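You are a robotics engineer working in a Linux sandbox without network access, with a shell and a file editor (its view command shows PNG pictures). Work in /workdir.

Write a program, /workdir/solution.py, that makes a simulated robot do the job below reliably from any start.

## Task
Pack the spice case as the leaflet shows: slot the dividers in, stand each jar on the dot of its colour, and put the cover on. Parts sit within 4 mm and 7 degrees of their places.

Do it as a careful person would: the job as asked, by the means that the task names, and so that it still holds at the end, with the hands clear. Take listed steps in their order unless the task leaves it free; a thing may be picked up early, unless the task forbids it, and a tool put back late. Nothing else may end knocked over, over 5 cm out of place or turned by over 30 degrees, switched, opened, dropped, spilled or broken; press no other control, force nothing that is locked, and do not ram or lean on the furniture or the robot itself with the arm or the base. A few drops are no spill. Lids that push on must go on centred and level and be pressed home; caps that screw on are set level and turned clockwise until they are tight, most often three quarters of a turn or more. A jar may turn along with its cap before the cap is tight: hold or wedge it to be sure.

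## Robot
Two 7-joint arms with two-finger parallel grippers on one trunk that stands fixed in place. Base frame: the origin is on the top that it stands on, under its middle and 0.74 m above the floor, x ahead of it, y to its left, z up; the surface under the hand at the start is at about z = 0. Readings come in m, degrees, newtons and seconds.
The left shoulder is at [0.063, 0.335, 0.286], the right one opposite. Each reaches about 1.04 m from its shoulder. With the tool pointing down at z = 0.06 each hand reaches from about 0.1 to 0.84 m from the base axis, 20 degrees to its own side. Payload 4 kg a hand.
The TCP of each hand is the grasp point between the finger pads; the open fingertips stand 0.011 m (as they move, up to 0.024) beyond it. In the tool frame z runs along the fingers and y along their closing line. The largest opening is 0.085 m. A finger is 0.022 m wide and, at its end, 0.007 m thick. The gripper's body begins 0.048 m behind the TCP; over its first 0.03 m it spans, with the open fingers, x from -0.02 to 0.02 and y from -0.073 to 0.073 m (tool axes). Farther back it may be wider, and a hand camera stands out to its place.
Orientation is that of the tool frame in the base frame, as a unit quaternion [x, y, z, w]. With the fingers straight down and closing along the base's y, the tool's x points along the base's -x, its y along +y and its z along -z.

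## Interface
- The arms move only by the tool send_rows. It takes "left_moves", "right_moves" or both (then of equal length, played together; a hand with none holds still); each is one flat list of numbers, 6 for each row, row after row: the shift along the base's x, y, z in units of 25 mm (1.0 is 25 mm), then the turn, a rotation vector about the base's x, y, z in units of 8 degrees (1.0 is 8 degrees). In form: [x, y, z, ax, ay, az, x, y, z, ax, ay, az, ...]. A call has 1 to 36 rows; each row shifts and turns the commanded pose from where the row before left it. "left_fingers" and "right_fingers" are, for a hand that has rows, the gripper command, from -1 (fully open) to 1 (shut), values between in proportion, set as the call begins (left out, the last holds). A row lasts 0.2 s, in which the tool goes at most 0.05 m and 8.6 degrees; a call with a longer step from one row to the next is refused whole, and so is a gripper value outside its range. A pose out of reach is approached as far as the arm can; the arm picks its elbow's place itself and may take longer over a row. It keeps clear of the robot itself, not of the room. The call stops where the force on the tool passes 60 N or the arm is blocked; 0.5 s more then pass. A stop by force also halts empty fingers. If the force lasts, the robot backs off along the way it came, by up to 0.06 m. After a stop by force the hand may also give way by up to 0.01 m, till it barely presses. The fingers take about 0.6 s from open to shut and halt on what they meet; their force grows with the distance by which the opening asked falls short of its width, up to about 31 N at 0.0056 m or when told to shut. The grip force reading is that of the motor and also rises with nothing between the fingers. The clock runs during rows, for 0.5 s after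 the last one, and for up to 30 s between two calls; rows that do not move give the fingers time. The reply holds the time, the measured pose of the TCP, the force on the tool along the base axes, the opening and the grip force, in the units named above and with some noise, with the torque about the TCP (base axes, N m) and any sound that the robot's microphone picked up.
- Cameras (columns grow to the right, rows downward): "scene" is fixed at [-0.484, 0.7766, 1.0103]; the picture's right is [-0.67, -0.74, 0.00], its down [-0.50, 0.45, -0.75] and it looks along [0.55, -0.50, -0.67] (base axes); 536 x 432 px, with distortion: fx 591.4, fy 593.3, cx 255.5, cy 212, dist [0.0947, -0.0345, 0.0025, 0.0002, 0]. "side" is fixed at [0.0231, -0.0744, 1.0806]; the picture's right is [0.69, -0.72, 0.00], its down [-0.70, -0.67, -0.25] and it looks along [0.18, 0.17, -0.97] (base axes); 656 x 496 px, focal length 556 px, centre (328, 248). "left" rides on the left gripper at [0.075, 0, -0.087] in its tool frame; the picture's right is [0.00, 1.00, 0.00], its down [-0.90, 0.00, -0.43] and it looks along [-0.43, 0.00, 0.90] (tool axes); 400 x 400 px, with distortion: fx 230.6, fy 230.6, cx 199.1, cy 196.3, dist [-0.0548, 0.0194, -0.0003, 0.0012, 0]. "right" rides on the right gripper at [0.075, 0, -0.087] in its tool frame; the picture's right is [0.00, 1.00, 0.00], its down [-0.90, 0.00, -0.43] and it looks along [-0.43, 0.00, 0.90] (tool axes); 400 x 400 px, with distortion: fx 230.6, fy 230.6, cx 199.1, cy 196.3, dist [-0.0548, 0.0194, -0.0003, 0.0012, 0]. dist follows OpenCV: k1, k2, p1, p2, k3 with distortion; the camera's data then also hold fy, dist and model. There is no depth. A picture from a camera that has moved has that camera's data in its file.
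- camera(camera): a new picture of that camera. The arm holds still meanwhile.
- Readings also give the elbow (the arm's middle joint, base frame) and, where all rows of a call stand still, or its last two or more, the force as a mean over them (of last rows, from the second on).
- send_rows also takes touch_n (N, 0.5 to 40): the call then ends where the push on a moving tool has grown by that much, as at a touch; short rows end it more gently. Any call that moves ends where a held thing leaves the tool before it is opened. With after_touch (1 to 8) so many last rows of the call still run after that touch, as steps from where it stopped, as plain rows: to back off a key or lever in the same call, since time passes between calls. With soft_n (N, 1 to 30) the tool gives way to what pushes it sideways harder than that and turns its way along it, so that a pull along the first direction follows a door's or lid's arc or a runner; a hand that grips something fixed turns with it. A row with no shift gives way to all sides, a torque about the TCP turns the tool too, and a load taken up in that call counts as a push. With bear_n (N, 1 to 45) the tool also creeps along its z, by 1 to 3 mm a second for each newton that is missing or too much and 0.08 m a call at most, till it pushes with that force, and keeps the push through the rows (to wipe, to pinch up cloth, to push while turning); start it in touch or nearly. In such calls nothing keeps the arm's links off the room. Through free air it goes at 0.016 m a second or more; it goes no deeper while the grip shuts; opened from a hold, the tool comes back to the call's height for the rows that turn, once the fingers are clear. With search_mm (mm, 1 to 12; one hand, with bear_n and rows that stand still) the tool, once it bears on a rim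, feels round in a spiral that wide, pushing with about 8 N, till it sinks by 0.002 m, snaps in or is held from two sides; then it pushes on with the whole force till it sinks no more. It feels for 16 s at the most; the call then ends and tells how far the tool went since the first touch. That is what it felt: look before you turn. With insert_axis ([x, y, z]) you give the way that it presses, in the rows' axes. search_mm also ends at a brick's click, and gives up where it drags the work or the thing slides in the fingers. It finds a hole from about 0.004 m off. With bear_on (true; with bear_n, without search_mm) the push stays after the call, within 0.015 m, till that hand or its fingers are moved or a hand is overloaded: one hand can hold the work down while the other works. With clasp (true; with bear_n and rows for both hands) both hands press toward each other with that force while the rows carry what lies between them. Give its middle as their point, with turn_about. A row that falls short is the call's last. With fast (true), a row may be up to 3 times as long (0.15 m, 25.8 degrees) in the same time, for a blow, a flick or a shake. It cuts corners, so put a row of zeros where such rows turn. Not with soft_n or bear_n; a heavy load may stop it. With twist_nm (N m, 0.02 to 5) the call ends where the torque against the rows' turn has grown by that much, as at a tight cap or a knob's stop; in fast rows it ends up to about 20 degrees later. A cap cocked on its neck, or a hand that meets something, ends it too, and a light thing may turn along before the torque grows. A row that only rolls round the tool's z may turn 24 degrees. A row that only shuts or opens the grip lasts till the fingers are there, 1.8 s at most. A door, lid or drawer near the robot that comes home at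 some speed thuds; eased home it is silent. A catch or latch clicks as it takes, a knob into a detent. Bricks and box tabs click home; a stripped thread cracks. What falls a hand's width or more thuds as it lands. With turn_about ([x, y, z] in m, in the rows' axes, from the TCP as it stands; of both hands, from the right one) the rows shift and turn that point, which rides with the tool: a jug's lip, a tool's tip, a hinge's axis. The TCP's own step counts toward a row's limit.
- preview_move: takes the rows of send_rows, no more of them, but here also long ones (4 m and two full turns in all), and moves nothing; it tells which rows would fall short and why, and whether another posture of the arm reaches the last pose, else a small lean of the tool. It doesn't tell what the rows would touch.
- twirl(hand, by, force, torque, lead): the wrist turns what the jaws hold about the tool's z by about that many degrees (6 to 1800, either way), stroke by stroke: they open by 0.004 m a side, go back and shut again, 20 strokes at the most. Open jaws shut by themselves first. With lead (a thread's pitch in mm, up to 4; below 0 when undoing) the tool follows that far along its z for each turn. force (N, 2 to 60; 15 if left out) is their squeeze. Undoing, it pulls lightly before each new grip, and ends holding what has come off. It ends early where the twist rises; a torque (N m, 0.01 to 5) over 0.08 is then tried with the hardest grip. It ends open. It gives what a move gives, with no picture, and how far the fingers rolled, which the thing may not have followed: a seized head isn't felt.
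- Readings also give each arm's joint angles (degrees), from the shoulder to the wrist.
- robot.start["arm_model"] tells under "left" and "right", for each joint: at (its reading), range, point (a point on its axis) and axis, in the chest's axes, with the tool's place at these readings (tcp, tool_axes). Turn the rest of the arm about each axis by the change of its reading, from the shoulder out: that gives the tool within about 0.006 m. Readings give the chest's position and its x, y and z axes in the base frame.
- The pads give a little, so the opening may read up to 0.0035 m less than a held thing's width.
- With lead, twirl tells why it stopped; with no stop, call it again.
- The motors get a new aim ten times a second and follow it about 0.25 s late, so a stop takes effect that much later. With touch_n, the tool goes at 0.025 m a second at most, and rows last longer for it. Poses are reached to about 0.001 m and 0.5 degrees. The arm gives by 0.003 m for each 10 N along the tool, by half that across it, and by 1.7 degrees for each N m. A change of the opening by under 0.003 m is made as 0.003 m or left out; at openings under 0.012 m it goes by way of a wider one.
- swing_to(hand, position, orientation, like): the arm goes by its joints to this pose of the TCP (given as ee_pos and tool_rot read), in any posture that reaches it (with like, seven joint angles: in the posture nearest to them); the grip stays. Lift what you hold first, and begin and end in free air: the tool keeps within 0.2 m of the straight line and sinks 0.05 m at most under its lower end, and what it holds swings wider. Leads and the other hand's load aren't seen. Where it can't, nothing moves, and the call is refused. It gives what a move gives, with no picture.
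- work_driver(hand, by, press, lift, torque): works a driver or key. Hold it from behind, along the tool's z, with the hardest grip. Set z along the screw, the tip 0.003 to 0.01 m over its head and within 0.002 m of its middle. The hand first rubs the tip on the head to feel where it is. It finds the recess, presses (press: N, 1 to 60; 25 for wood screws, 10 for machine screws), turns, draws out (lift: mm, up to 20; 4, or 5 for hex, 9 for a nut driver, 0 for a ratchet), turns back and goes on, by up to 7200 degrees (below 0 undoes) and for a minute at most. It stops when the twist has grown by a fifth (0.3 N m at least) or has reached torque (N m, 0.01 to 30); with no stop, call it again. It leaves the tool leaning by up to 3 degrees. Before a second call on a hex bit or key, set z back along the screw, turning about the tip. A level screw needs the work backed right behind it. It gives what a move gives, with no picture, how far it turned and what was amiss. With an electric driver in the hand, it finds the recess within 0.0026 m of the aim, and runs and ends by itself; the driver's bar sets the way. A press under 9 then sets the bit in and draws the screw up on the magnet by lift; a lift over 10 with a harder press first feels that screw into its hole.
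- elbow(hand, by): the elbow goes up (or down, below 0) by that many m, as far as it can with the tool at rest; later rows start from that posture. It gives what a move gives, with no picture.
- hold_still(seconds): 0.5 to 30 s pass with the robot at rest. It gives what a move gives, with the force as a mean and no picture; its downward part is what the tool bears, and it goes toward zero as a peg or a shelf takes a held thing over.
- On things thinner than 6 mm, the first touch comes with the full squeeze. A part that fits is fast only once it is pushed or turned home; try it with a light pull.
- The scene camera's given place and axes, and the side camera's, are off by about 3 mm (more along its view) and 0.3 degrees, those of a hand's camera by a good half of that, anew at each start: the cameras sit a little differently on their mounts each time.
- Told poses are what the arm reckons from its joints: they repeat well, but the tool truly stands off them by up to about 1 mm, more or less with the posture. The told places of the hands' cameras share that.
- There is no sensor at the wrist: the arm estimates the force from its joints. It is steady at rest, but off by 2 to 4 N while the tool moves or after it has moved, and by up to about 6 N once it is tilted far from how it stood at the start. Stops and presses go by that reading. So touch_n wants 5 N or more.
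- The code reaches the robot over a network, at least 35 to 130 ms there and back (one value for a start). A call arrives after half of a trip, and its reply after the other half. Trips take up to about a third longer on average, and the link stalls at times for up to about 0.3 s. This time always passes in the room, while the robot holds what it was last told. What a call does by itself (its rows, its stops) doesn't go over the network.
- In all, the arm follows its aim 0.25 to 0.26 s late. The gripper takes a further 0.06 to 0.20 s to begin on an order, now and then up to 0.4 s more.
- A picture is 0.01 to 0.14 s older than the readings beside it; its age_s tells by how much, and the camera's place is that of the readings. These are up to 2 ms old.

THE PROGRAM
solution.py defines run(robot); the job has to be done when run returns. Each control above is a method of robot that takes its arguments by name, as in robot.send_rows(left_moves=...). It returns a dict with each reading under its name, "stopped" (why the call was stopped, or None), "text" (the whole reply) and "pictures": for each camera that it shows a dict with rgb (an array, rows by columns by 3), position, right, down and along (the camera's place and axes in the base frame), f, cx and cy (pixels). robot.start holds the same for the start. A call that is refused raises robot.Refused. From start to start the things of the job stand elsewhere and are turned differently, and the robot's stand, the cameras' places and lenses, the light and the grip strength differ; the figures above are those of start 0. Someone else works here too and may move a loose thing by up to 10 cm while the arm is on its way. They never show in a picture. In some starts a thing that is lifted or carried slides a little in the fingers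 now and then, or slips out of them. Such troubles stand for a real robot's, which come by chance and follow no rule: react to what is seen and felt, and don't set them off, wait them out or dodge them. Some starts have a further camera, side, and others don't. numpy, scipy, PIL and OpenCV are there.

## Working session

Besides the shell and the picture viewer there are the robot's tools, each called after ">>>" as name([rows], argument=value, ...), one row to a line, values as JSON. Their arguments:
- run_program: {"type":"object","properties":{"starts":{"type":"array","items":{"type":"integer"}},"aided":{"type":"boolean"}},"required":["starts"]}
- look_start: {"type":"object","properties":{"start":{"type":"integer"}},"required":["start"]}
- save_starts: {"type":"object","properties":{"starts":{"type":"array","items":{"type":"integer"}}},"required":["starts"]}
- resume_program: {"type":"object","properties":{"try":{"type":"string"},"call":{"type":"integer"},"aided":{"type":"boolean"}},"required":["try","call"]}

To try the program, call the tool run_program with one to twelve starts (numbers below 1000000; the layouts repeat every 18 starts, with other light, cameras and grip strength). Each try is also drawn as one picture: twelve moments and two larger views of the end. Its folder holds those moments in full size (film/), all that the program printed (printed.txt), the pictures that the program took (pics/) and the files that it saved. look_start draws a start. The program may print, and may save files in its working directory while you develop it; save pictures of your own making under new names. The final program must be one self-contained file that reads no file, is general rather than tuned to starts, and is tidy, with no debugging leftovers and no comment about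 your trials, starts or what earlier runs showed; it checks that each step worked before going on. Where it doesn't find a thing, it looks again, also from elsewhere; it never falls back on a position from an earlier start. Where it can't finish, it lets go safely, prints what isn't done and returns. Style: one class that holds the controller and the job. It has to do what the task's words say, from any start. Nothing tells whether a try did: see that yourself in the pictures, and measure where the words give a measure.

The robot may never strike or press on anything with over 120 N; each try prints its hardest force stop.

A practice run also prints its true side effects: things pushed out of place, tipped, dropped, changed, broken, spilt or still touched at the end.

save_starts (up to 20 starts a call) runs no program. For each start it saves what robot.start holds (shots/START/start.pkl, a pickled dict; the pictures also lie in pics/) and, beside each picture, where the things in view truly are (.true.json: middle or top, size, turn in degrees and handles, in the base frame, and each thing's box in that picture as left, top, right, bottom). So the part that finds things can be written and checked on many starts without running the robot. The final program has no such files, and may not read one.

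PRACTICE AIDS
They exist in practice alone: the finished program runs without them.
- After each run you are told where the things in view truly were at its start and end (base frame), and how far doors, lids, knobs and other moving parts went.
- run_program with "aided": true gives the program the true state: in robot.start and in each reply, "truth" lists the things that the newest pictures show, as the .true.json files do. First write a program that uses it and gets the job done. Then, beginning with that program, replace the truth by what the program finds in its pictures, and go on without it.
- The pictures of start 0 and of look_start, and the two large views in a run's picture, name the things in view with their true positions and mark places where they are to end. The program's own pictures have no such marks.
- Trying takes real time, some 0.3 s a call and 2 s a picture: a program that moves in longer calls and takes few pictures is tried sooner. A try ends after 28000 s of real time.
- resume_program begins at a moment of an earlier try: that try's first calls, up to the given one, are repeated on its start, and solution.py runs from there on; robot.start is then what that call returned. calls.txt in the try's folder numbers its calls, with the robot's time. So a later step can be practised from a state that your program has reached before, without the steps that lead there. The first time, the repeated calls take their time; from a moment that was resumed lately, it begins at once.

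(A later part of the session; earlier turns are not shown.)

```bash
cd /workdir; cat src/b_see.py
```

```text
    # ------------------------------------------------------------------ shapes

    @staticmethod
    def shape(name):
        """A thing in its own frame: solids (boxes and cylinders), edges, round sides and groups of colour marks."""
        def marked(look, points):
            return [(look, point) for point in points]

        solids, edges, sides, marks = [], [], [], []
        if name == "cover":
            solids = [(shift(z=0.0238), (0.092, 0.0635, 0.0238)), (shift(z=0.06), (0.03, 0.003, 0.014))]
            edges = box_edges(0.0918, 0.0633, 0, 0.0476) + loop(rectangle(0.028, 0.003, 0.074))[::2]
            edges += loop(rectangle(0.035, 0.003, 0.0476))
            marks = [marked("teal", rectangle(0.085, 0.056, 0.047) + rectangle(0.085, 0.02, 0.047)
                            + rectangle(0.03, 0.056, 0.047) + rectangle(0.085, 0.056, 0.008)),
                     marked("no teal", rectangle(0.11, 0.03, 0.025) + rectangle(0.05, 0.082, 0.025)
                            + [(x, 0, 0.064) for x in (-0.02, -0.01, 0, 0.01, 0.02)])]
        elif name == "leaflet":
            slope = turn(y=28.4)
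            solids = [(slope @ shift(0.003, 0, 0.15), (0.003, 0.21, 0.151)), (shift(0.13, 0, 0.06), (0.06, 0.21, 0.06))]
            edges = loop(list(apply(slope @ shift(z=0.15) @ turn(y=90), rectangle(0.15, 0.21, 0))))
            heights = (0.008, 0.1, 0.2)
            marks = [marked("white", apply(slope, [(0, y, z) for y in (-0.2, -0.1, 0, 0.1, 0.2) for z in heights])),
                     marked("no white", [(-0.02, y, 0) for y in (-0.15, -0.05, 0.05, 0.15)]
                            + list(apply(slope, [(0, y, z) for y in (-0.23, 0.23) for z in heights])))]
        elif name in ("rack", "tray"):
            solids, edges = [(shift(z=0.004), (0.135, 0.14, 0.004))], loop(rectangle(0.135, 0.14, 0.009))
            marks = [marked("grey", [(x, y, 0.008) for x in (-0.12, -0.06, 0, 0.06, 0.12) for y in (-0.125, -0.06, -0.01, 0.125)]),
                     marked("no grey", rectangle(0.15, 0.1, 0) + rectangle(0.15, 0.03, 0) + rectangle(0.07, 0.155, 0))]
            if name == "rack":
                marks.insert(0, [])
                for slot, half in zip(SLOTS[LONG] + SLOTS[CROSS[0]], (0.05, 0.033, 0.033)):
                    solids.append((shift(*slot) @ shift(z=0.008), (half, 0.008, 0.008)))
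                    edges += list(apply(shift(*slot), box_edges(half, 0.008, 0, 0.016)[4:]))
                    marks[0] += marked("birch", [np.add(slot, (x * half, 0, 0.034)) for x in (-1.3, -0.5, 0.5, 1.3)])
        elif name == "pads":
            for s in (-1, 1):
                edges += [((0.0102, s * 0.0432, 0.0085), (0.0102, s * 0.049, 0.0085)),
                          ((0.0072, s * 0.04235, 0.0105), (-0.005, s * 0.04235, 0.0105)),
                          ((-0.0108, s * 0.0425, 0.0035), (-0.0108, s * 0.0425, -0.0225)),
                          ((0.0112, s * 0.0489, 0.0045), (0.0112, s * 0.0489, -0.0235)),
                          ((0.0112, s * 0.04375, 0.0045), (0.0112, s * 0.04375, -0.0235)),
                          ((0.0112, s * 0.044, -0.0266), (0.0112, s * 0.0485, -0.0266))]
        elif name in DIVIDERS:
            half = HALF_LENGTH[name]
            solids = [(shift(z=0.022), (half, 0.0015, 0.022))]
            notches = [(x, 0.024, 0.04) for x in (-CELL / 2, CELL / 2)] if name == LONG else [(0, 0.004, 0.02)]
            edges = box_edges(half, 0.0015, 0, 0.044) + [((x + dx, y, low), (x + dx, y, high)) for x, low, high in notches
                                                         for dx in (-0.002, 0.002) for y in (-0.0015, 0.0015)]
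            marks = [marked("birch", [(x, 0, z) for x in np.linspace(0.008 - half, half - 0.008, 6) for z in (0.02, 0.036)])]
        else:
            solids = [(shift(z=0.0235), (0.025, 0.021)), (shift(z=0.046), (0.021, 0.0025)), (shift(z=0.06), (0.018, 0.01))]
            rings = [(0.01645, 0.07), (0.018, 0.0687), (0.018, 0.0528)] + [(0.025, z) for z in (0.0444, 0.041, 0.0075, 0.003)]
            for radius, z in rings:
                edges += loop(circle(radius, z))
            sides = [(0.025, 0.004, 0.044), (0.018, 0.054, 0.068)]
            marks = [marked(name, circle(0.011, 0.063, count=7) + circle(0.017, 0.036, count=3) + circle(0.017, 0.01, count=3)),
                     marked("no " + name, circle(0.045, 0.035, count=8) + circle(0.034, 0.07, count=4))]
            if name == "pepper":
                marks.append(marked("ground", circle(0.05, 0.01, count=8)))
        return SimpleNamespace(solids=solids, edges=np.array(edges), sides=sides, marks=marks)

    def case_shape(self):
        """The case together with its dots and what is packed in it."""
        solids = [(shift(s * 0.0858, 0, RIM / 2), (0.00175, 0.059, RIM / 2)) for s in (-1, 1)]
        solids += [(shift(0, s * 0.0573, RIM / 2), (0.0875, 0.00175, RIM / 2)) for s in (-1, 1)]
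        solids += [(shift(z=FLOOR / 2), (0.0875, 0.059, FLOOR / 2))] + self.solids(self.packed)
        outer = box_edges(0.0875, 0.059, 0, RIM)
        edges = outer[:4] + outer[8:] + loop(rectangle(0.0862, 0.0577, RIM)) + box_edges(0.084, 0.0555, FLOOR, RIM)
        for name in set(DIVIDERS) & set(self.packed):
            edges += list(apply(self.packed[name], self.shapes[name].edges))
        walls = rectangle(0.085, 0.03, 0.03) + rectangle(0.06, 0.056, 0.03) + rectangle(0.02, 0.056, 0.03)
        dots = []
        for look, cell in self.cells.items() or [("dot", cell) for cell in CELLS]:
            edges += loop(circle(0.0165, FLOOR, *cell, 20))
            look, height = (look, CAPS - 0.005) if look in self.packed else ("deep " + look, FLOOR)
            dots += [(look, point) for point in circle(0.009, height, *cell, 3)]
        return SimpleNamespace(solids=solids, edges=np.array(edges), sides=[],
                               marks=[[("walnut", point) for point in walls], dots])

    @staticmethod
    def hand_balls(opening):
        """Balls (x, y, z, radius) in the tool frame that cover the wrist, the camera and the fingers."""
        end, half = fingertip(opening), opening / 2
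        balls = [(0, 0, -z, 0.042) for z in (0.125, 0.16, 0.2, 0.24, 0.28, 0.32)]
        balls += [(0.083, 0, -0.1, 0.022), (0.055, 0, -0.115, 0.014), (-0.04, 0, -0.097, 0.025), (0, 0, -0.07, 0.024)]
        for s in (-1, 1):
            balls += [(x, s * (half + 0.0035), end - z, 0.004) for x in (-0.007, 0.007) for z in (0.004, 0.012)]
            balls += [(x, s * (half + 0.007), end - 0.024, 0.007) for x in (-0.004, 0.004)]
            balls += [(x, s * (half + 0.016), end - 0.047, 0.013) for x in (-0.006, 0.006)]
            balls += [(0, s * (0.036 + 0.22 * opening), end - 0.07, 0.02), (0, s * 0.05, -0.075, 0.02),
                      (0.06, s * 0.025, -0.157, 0.025)]
        return np.array(balls)

    @staticmethod
    def hand_solids(tool, opening):
        """Solids that cover the wrist, the camera and the fingers."""
        end, half = fingertip(opening), opening / 2
        solids = [(shift(z=-0.078), (0.022, 0.062, 0.032)), (shift(z=-0.24), (0.045, 0.14)),
                  (shift(0.0675, 0, -0.1315), (0.0375, 0.05, 0.0535)), (shift(-0.035, 0, -0.097), (0.03, 0.025, 0.025))]
        for s in (-1, 1):
            solids += [(shift(0, s * (half + 0.0045), end - 0.019), (0.0115, 0.005, 0.0195)),
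                       (shift(0, s * (half + 0.012), end - 0.03), (0.009, 0.007, 0.018)),
                       (shift(0, s * (half * 0.8 + 0.03), end - 0.062), (0.02, 0.026, 0.024))]
        return [(tool @ place, size) for place, size in solids]

    def solids(self, poses):
        return [(pose @ place, size) for name, pose in poses.items() for place, size in self.shapes[name].solids]

    @staticmethod
    def gap(points, solids):
        """How far each point lies outside the nearest solid."""
        gap = np.full(points.shape[:-1], np.inf)
        for pose, size in solids:
            local = np.abs((points - pose[:3, 3]) @ pose[:3, :3])
            if len(size) == 2:
                local = np.stack([norm(local[..., :2], axis=-1), local[..., 2]], -1)
            over = local - size
            gap = np.minimum(gap, norm(np.maximum(over, 0), axis=-1) + np.minimum(over.max(-1), 0))
        return gap

    # ------------------------------------------------------------------ pictures

    def develop(self, hand, shot):
        """An undistorted picture in log colours, with the tool's pose and both grippers' solids."""
        lens = np.array([[shot["f"], 0, shot["cx"] - 0.5], [0, shot["f"], shot["cy"] - 0.5], [0, 0, 1]])
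        taken = lens.copy()
        taken[1, 1] = shot.get("fy", shot["f"])
        maps = cv2.initUndistortRectifyMap(taken, np.array(shot.get("dist", np.zeros(5))), None, lens,
                                           shot["rgb"].shape[1::-1], cv2.CV_32FC1)
        rgb = cv2.remap(shot["rgb"].astype(np.float32), *maps, cv2.INTER_CUBIC, borderMode=cv2.BORDER_REPLICATE).clip(0)
        axes = Rotation.from_matrix(np.array([shot["right"], shot["down"], shot["along"]]).T).as_matrix()
        self.tool[hand][:3, :3] = axes @ CAMERA_MOUNT[:3, :3].T
        level = np.log(cv2.GaussianBlur(rgb, (0, 0), 1.0) + 4)
        bright = level.max(-1) - np.percentile(level[:len(level) // 2].max(-1), 80)
        tone = cv2.GaussianBlur(rgb, (0, 0), 0.6)
        picture = SimpleNamespace(
            hand=hand, tool=self.tool[hand].copy(), focal=shot["f"], centre=lens[:2, 2], size=np.array(rgb.shape[1::-1]),
            tone=2.5 * tone - 1.5 * tone.mean(-1, keepdims=True), matches={},
            colour=np.dstack([level[..., 0] - level[..., 1], level[..., 2] - level[..., 1], bright]).astype(np.float16),
            grippers=sum((self.hand_solids(self.tool[h], self.width[h]) for h in HANDS), []))
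        pixels = np.dstack(np.meshgrid(*(np.arange(1.5, n, 4) for n in picture.size)))
        rays = np.dstack([(pixels - picture.centre) / picture.focal, np.ones(pixels.shape[:2])])
        eye = self.eye(picture)
        clear = ~self.hidden(eye[:3, 3], apply(eye, rays.reshape(-1, 3)), picture.grippers, 0.002)
        picture.clear = cv2.resize(clear.reshape(rays.shape[:2]).astype(np.uint8), rgb.shape[1::-1])
        return picture

    def eye(self, picture):
        return picture.tool @ self.mount[picture.hand]

    def project(self, picture, points):
        """Pixels of points, their depths, and which of them fall inside the picture."""
        local = apply(inv(self.eye(picture)), points)
        depth = np.maximum(local[..., 2], 1e-3)
        pixels = local[..., :2] / depth[..., None] * picture.focal + picture.centre
        return pixels, depth, (depth > 0.04) & ((pixels > 3) & (pixels < picture.size - 4)).all(-1)

    def match(self, picture, look):
        """How well each pixel fits a look, from 0 to 255: a colour, its absence, or the colour of any dot."""
        if look.startswith("no "):
            return 255 - self.match(picture, look[3:])
        if look == "dot":
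            return np.max([self.match(picture, jar) for jar in JARS], 0)
        if look not in picture.matches:
            colour, tolerance = COLOURS[look]
            apart = (((picture.colour - self.table[picture.hand] - colour) / tolerance) ** 2).sum(-1)
            picture.matches[look] = (255.5 / (1 + apart ** 3)).astype(np.uint8)
        return picture.matches[look]

    @staticmethod
    def grain(picture):
        """For each pixel a complex number: the square of the direction across its edge, scaled by how plain that is."""
        if "grain" not in picture.matches:
            slope = cv2.Sobel(picture.tone, -1, 1, 0, scale=1 / 8) + 1j * cv2.Sobel(picture.tone, -1, 0, 1, scale=1 / 8)
            power = (np.abs(slope) ** 2).sum(-1) + (0.05 * (picture.tone.mean(-1) + 25)) ** 2
            picture.matches["grain"] = gaussian_filter((slope ** 2).sum(-1) / power, 0.7) * picture.clear
        return picture.matches["grain"]

    @staticmethod
    def hidden(eye, points, solids, margin):
        """Which points lie behind solids that are grown by a margin."""
        blocked = np.zeros(len(points), bool)
        for pose, size in solids:
            start, ray = (eye - pose[:3, 3]) @ pose[:3, :3], (points - eye) @ pose[:3, :3] + 1e-9
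            half = np.array((size[0],) * (3 - len(size)) + tuple(size)) + margin
            a, b = (-half - start) / ray, (half - start) / ray
            enter, leave = np.minimum(a, b).max(1), np.maximum(a, b).min(1)
            if len(size) == 2:
                square = (ray[:, :2] ** 2).sum(1)
                nearest = -(ray[:, :2] @ start[:2]) / square
                root = np.sqrt(np.maximum(nearest ** 2 - (start[:2] @ start[:2] - half[0] ** 2) / square, 0))
                enter, leave = np.maximum(enter, nearest - root), np.minimum(leave, nearest + root)
            blocked |= (enter < leave) & (enter < 1) & (enter > 0)
        return blocked

    # ------------------------------------------------------------------ fitting shapes to edges

    def outline(self, name, pose, picture, others):
        """Points on the edges of a thing that the picture can show, and their directions."""
        shape, eye = self.shapes[name], self.eye(picture)[:3, 3]
        edges = list(shape.edges)
        local = apply(inv(pose), [eye])[0]
        for (radius, low, high), s in itertools.product(shape.sides, (-1, 1)):
            if norm(local[:2]) > radius:
                a = np.radians(heading(local)) + s * np.arccos(radius / norm(local[:2]))
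                edges.append([(radius * np.cos(a), radius * np.sin(a), z) for z in (low, high)])
        edges = apply(pose, np.array(edges))
        spans = edges[:, 1] - edges[:, 0]
        spacing = 4 * norm(pose[:3, 3] - eye) / picture.focal
        counts = np.ceil(norm(spans, axis=1) / spacing).astype(int)
        which = np.repeat(np.arange(len(edges)), counts)
        points = edges[which, 0] + spans[which] * np.concatenate([(np.arange(n) + 0.5) / n for n in counts])[:, None]
        steps = spans[which] / counts[which, None]
        keep = self.project(picture, points)[2] & ~self.hidden(eye, points, self.solids({name: pose}), -0.0004)
        if name != "pads":
            keep[keep] = ~self.hidden(eye, points[keep], picture.grippers + self.solids(others), 0.001)
        return points[keep], steps[keep]

    def edge_data(self, name, pose, picture, others, reach):
        """Per outline point: the offsets and strengths of the picture's edges across it, and
        how many pixels the point moves across its edge for each metre that it moves in space."""
        points, steps = self.outline(name, pose, picture, others)
        if len(points) < 3:
            return None
        pixels, depth, _ = self.project(picture, points)
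        along = self.project(picture, points + steps)[0] - pixels
        weight = np.minimum(norm(along, axis=1) / 4, 1)
        along = unit(along)
        across = along[:, ::-1] * (-1, 1)
        offsets = np.arange(-reach - 1.5, reach + 1.6, 0.5)
        lines = [(pixels + k * along)[:, None] + offsets[:, None] * across[:, None] for k in (-1.5, 0, 1.5)]
        profile = sum(cv2.remap(picture.tone, line.astype(np.float32), None, cv2.INTER_LINEAR,
                                borderMode=cv2.BORDER_REPLICATE) for line in lines) / 3
        slope = norm(profile[:, 3:] - profile[:, :-3], axis=-1) / 1.5
        before, here, after = slope[:, :-2], slope[:, 1:-1], slope[:, 2:]
        faint = 0.06 * (profile[:, 2:-3].mean(-1) + 25)
        peaks = np.where((here > before) & (here >= after), here ** 2 / (here ** 2 + faint ** 2), 0)
        places = offsets[2:-3] + 0.25 + 0.25 * (after - before) / np.maximum(2 * here - before - after, 1e-6)
        best = np.argsort(-peaks, axis=1)[:, :2 + int(reach / 2.5)]
        tilt = -(across * (pixels - picture.centre)).sum(1) / picture.focal
        gain = np.column_stack([across, tilt]) @ self.eye(picture)[:3, :3].T * (picture.focal / depth)[:, None]
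        return SimpleNamespace(points=points, gain=gain, weight=weight, strength=np.take_along_axis(peaks, best, 1),
                               offset=np.take_along_axis(places, best, 1).clip(-reach - 1, reach + 1))

    @staticmethod
    def guess(name, pose, spread, axes):
        """A thing's pose with its uncertainty: three shifts and three turns, along the given axes."""
        return SimpleNamespace(name=name, prior=pose, pose=pose, axes=axes, spread=np.array(spread, float),
                               change=np.zeros(6), quality=0.0, seen=0.0)

    @staticmethod
    def nudge(guess, change):
        guess.change = guess.change + change
        step = guess.change * guess.spread
        guess.pose = guess.axes @ shift(*step[:3]) @ turn(*step[3:]) @ inv(guess.axes) @ guess.prior

    @staticmethod
    def slopes(guess, data):
        """Pixels that each outline point moves for one spread of each of the guess's six freedoms."""
        axes = guess.axes[:3, :3]
        moment = np.cross(data.points - guess.axes[:3, 3], data.gain)
        return np.hstack([data.gain @ axes, np.radians(moment @ axes)]) * guess.spread

    def snap(self, guess, pictures, others):
        """Searches within the guess's uncertainty for the pose whose outline meets the most edges."""
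        nearest = min(norm(self.eye(p)[:3, 3] - guess.pose[:3, 3]) / p.focal for p in pictures)
        reach = float(np.clip(np.ceil((2.5 * guess.spread[:3].max() + 0.0015 * guess.spread[3:].max()) / nearest), 4, 22))
        found = [d for d in (self.edge_data(guess.name, guess.pose, p, others, reach) for p in pictures) if d]
        if not found:
            return
        slopes = np.vstack([self.slopes(guess, d) for d in found])
        offset, strength = np.vstack([d.offset for d in found]), np.vstack([d.strength * d.weight[:, None] for d in found])
        grid = np.arange(-reach - 3, reach + 3, 0.25, dtype=np.float32)
        apart = (grid[:, None] - offset[:, None].astype(np.float32)) ** 2
        pool = np.zeros((1, 6))
        for width in (reach, reach / 2, 3.0, 1.8, 1.1, 0.7):
            scatter = np.linalg.cholesky(inv(slopes.T @ slopes / len(slopes) * 3 / width ** 2 + np.eye(6) * 0.7))
            pool = np.vstack([pool, np.repeat(pool, 1200 // len(pool), 0) + self.random.normal(size=(1200, 6)) @ scatter.T])
            table = (strength[:, None] / (1 + apart / (0.5 + 0.25 * width) ** 2)).max(-1)
            cells = ((pool @ slopes.T - grid[0]) * 4 + 0.5).astype(int).clip(0, len(grid) - 1)
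            score = table[np.arange(len(table)), cells].sum(1) - ((pool + guess.change) ** 2).sum(1)
            pool = pool[np.argsort(-score)[:30]]
        self.nudge(guess, pool[0])

    def polish(self, guesses, pictures, others):
        """Fits all guesses together by least squares; every picture but the first may be a little out of place."""
        size = 6 * len(guesses) + 3 * len(pictures)
        slack = np.zeros((len(pictures), 3))
        for width in (1.5, 1.1, 0.8, 0.8):
            normal = np.eye(size)
            pull = -np.concatenate([g.change for g in guesses] + [slack.ravel()])
            for i, guess in enumerate(guesses):
                scene = {**others, **{g.name: g.pose for g in guesses if g is not guess}}
                met = guess.seen = 0.0
                for j, picture in enumerate(pictures):
                    data = self.edge_data(guess.name, guess.pose, picture, scene, 4)
                    if not data:
                        continue
                    give = -data.gain * (0.0 if j == 0 else 0.0003 if picture.hand == pictures[0].hand else 0.001)
                    rows = np.zeros((len(give), size))
                    rows[:, 6 * i:6 * i + 6] = self.slopes(guess, data)
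                    rows[:, 6 * len(guesses) + 3 * j:][:, :3] = give
                    miss = data.offset - (give @ slack[j])[:, None]
                    fit = data.strength / (1 + (miss / width) ** 2) ** 2
                    miss, fit = np.take_along_axis(miss, fit.argmax(1)[:, None], 1)[:, 0], fit.max(1) * data.weight
                    normal += (rows.T * fit) @ rows
                    pull += (rows.T * fit) @ miss
                    met, guess.seen = met + np.sqrt(fit * data.weight).sum(), guess.seen + data.weight.sum()
                guess.quality = met / (guess.seen + 3)
            step = 1.3 * np.linalg.solve(normal, pull)
            slack += step[6 * len(guesses):].reshape(-1, 3)
            for i, guess in enumerate(guesses):
                self.nudge(guess, step[6 * i:6 * i + 6])

    def fit(self, guesses, pictures, others):
        for guess in guesses:
            self.snap(guess, pictures, {**others, **{g.name: g.pose for g in guesses if g is not guess}})
        self.polish(guesses, pictures, others)
        return guesses

    def calibrate(self, hand, pictures):
        """Takes the table's colour as the camera's reference, and finds its true mount from the open finger pads."""
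        colours = np.vstack([p.colour[:p.size[1] // 2:3, ::3].reshape(-1, 3) for p in pictures]).astype(float)
        wood = (np.abs(colours - (0.22, -0.42, 0)) < (0.2, 0.32, 0.45)).all(1)
        self.table[hand] = np.median(colours[wood], axis=0) * (1, 1, 0)
        steady = [SimpleNamespace(**{**vars(p), "tool": np.eye(4)}) for p in pictures]
        pads = self.guess("pads", np.eye(4), (0.002, 0.002, 0.002, 0.2, 0.2, 0.2), shift(*CAMERA_MOUNT[:3, 3]))
        self.fit([pads], steady, {})
        self.mount[hand] = inv(pads.pose) @ self.mount[hand]
```

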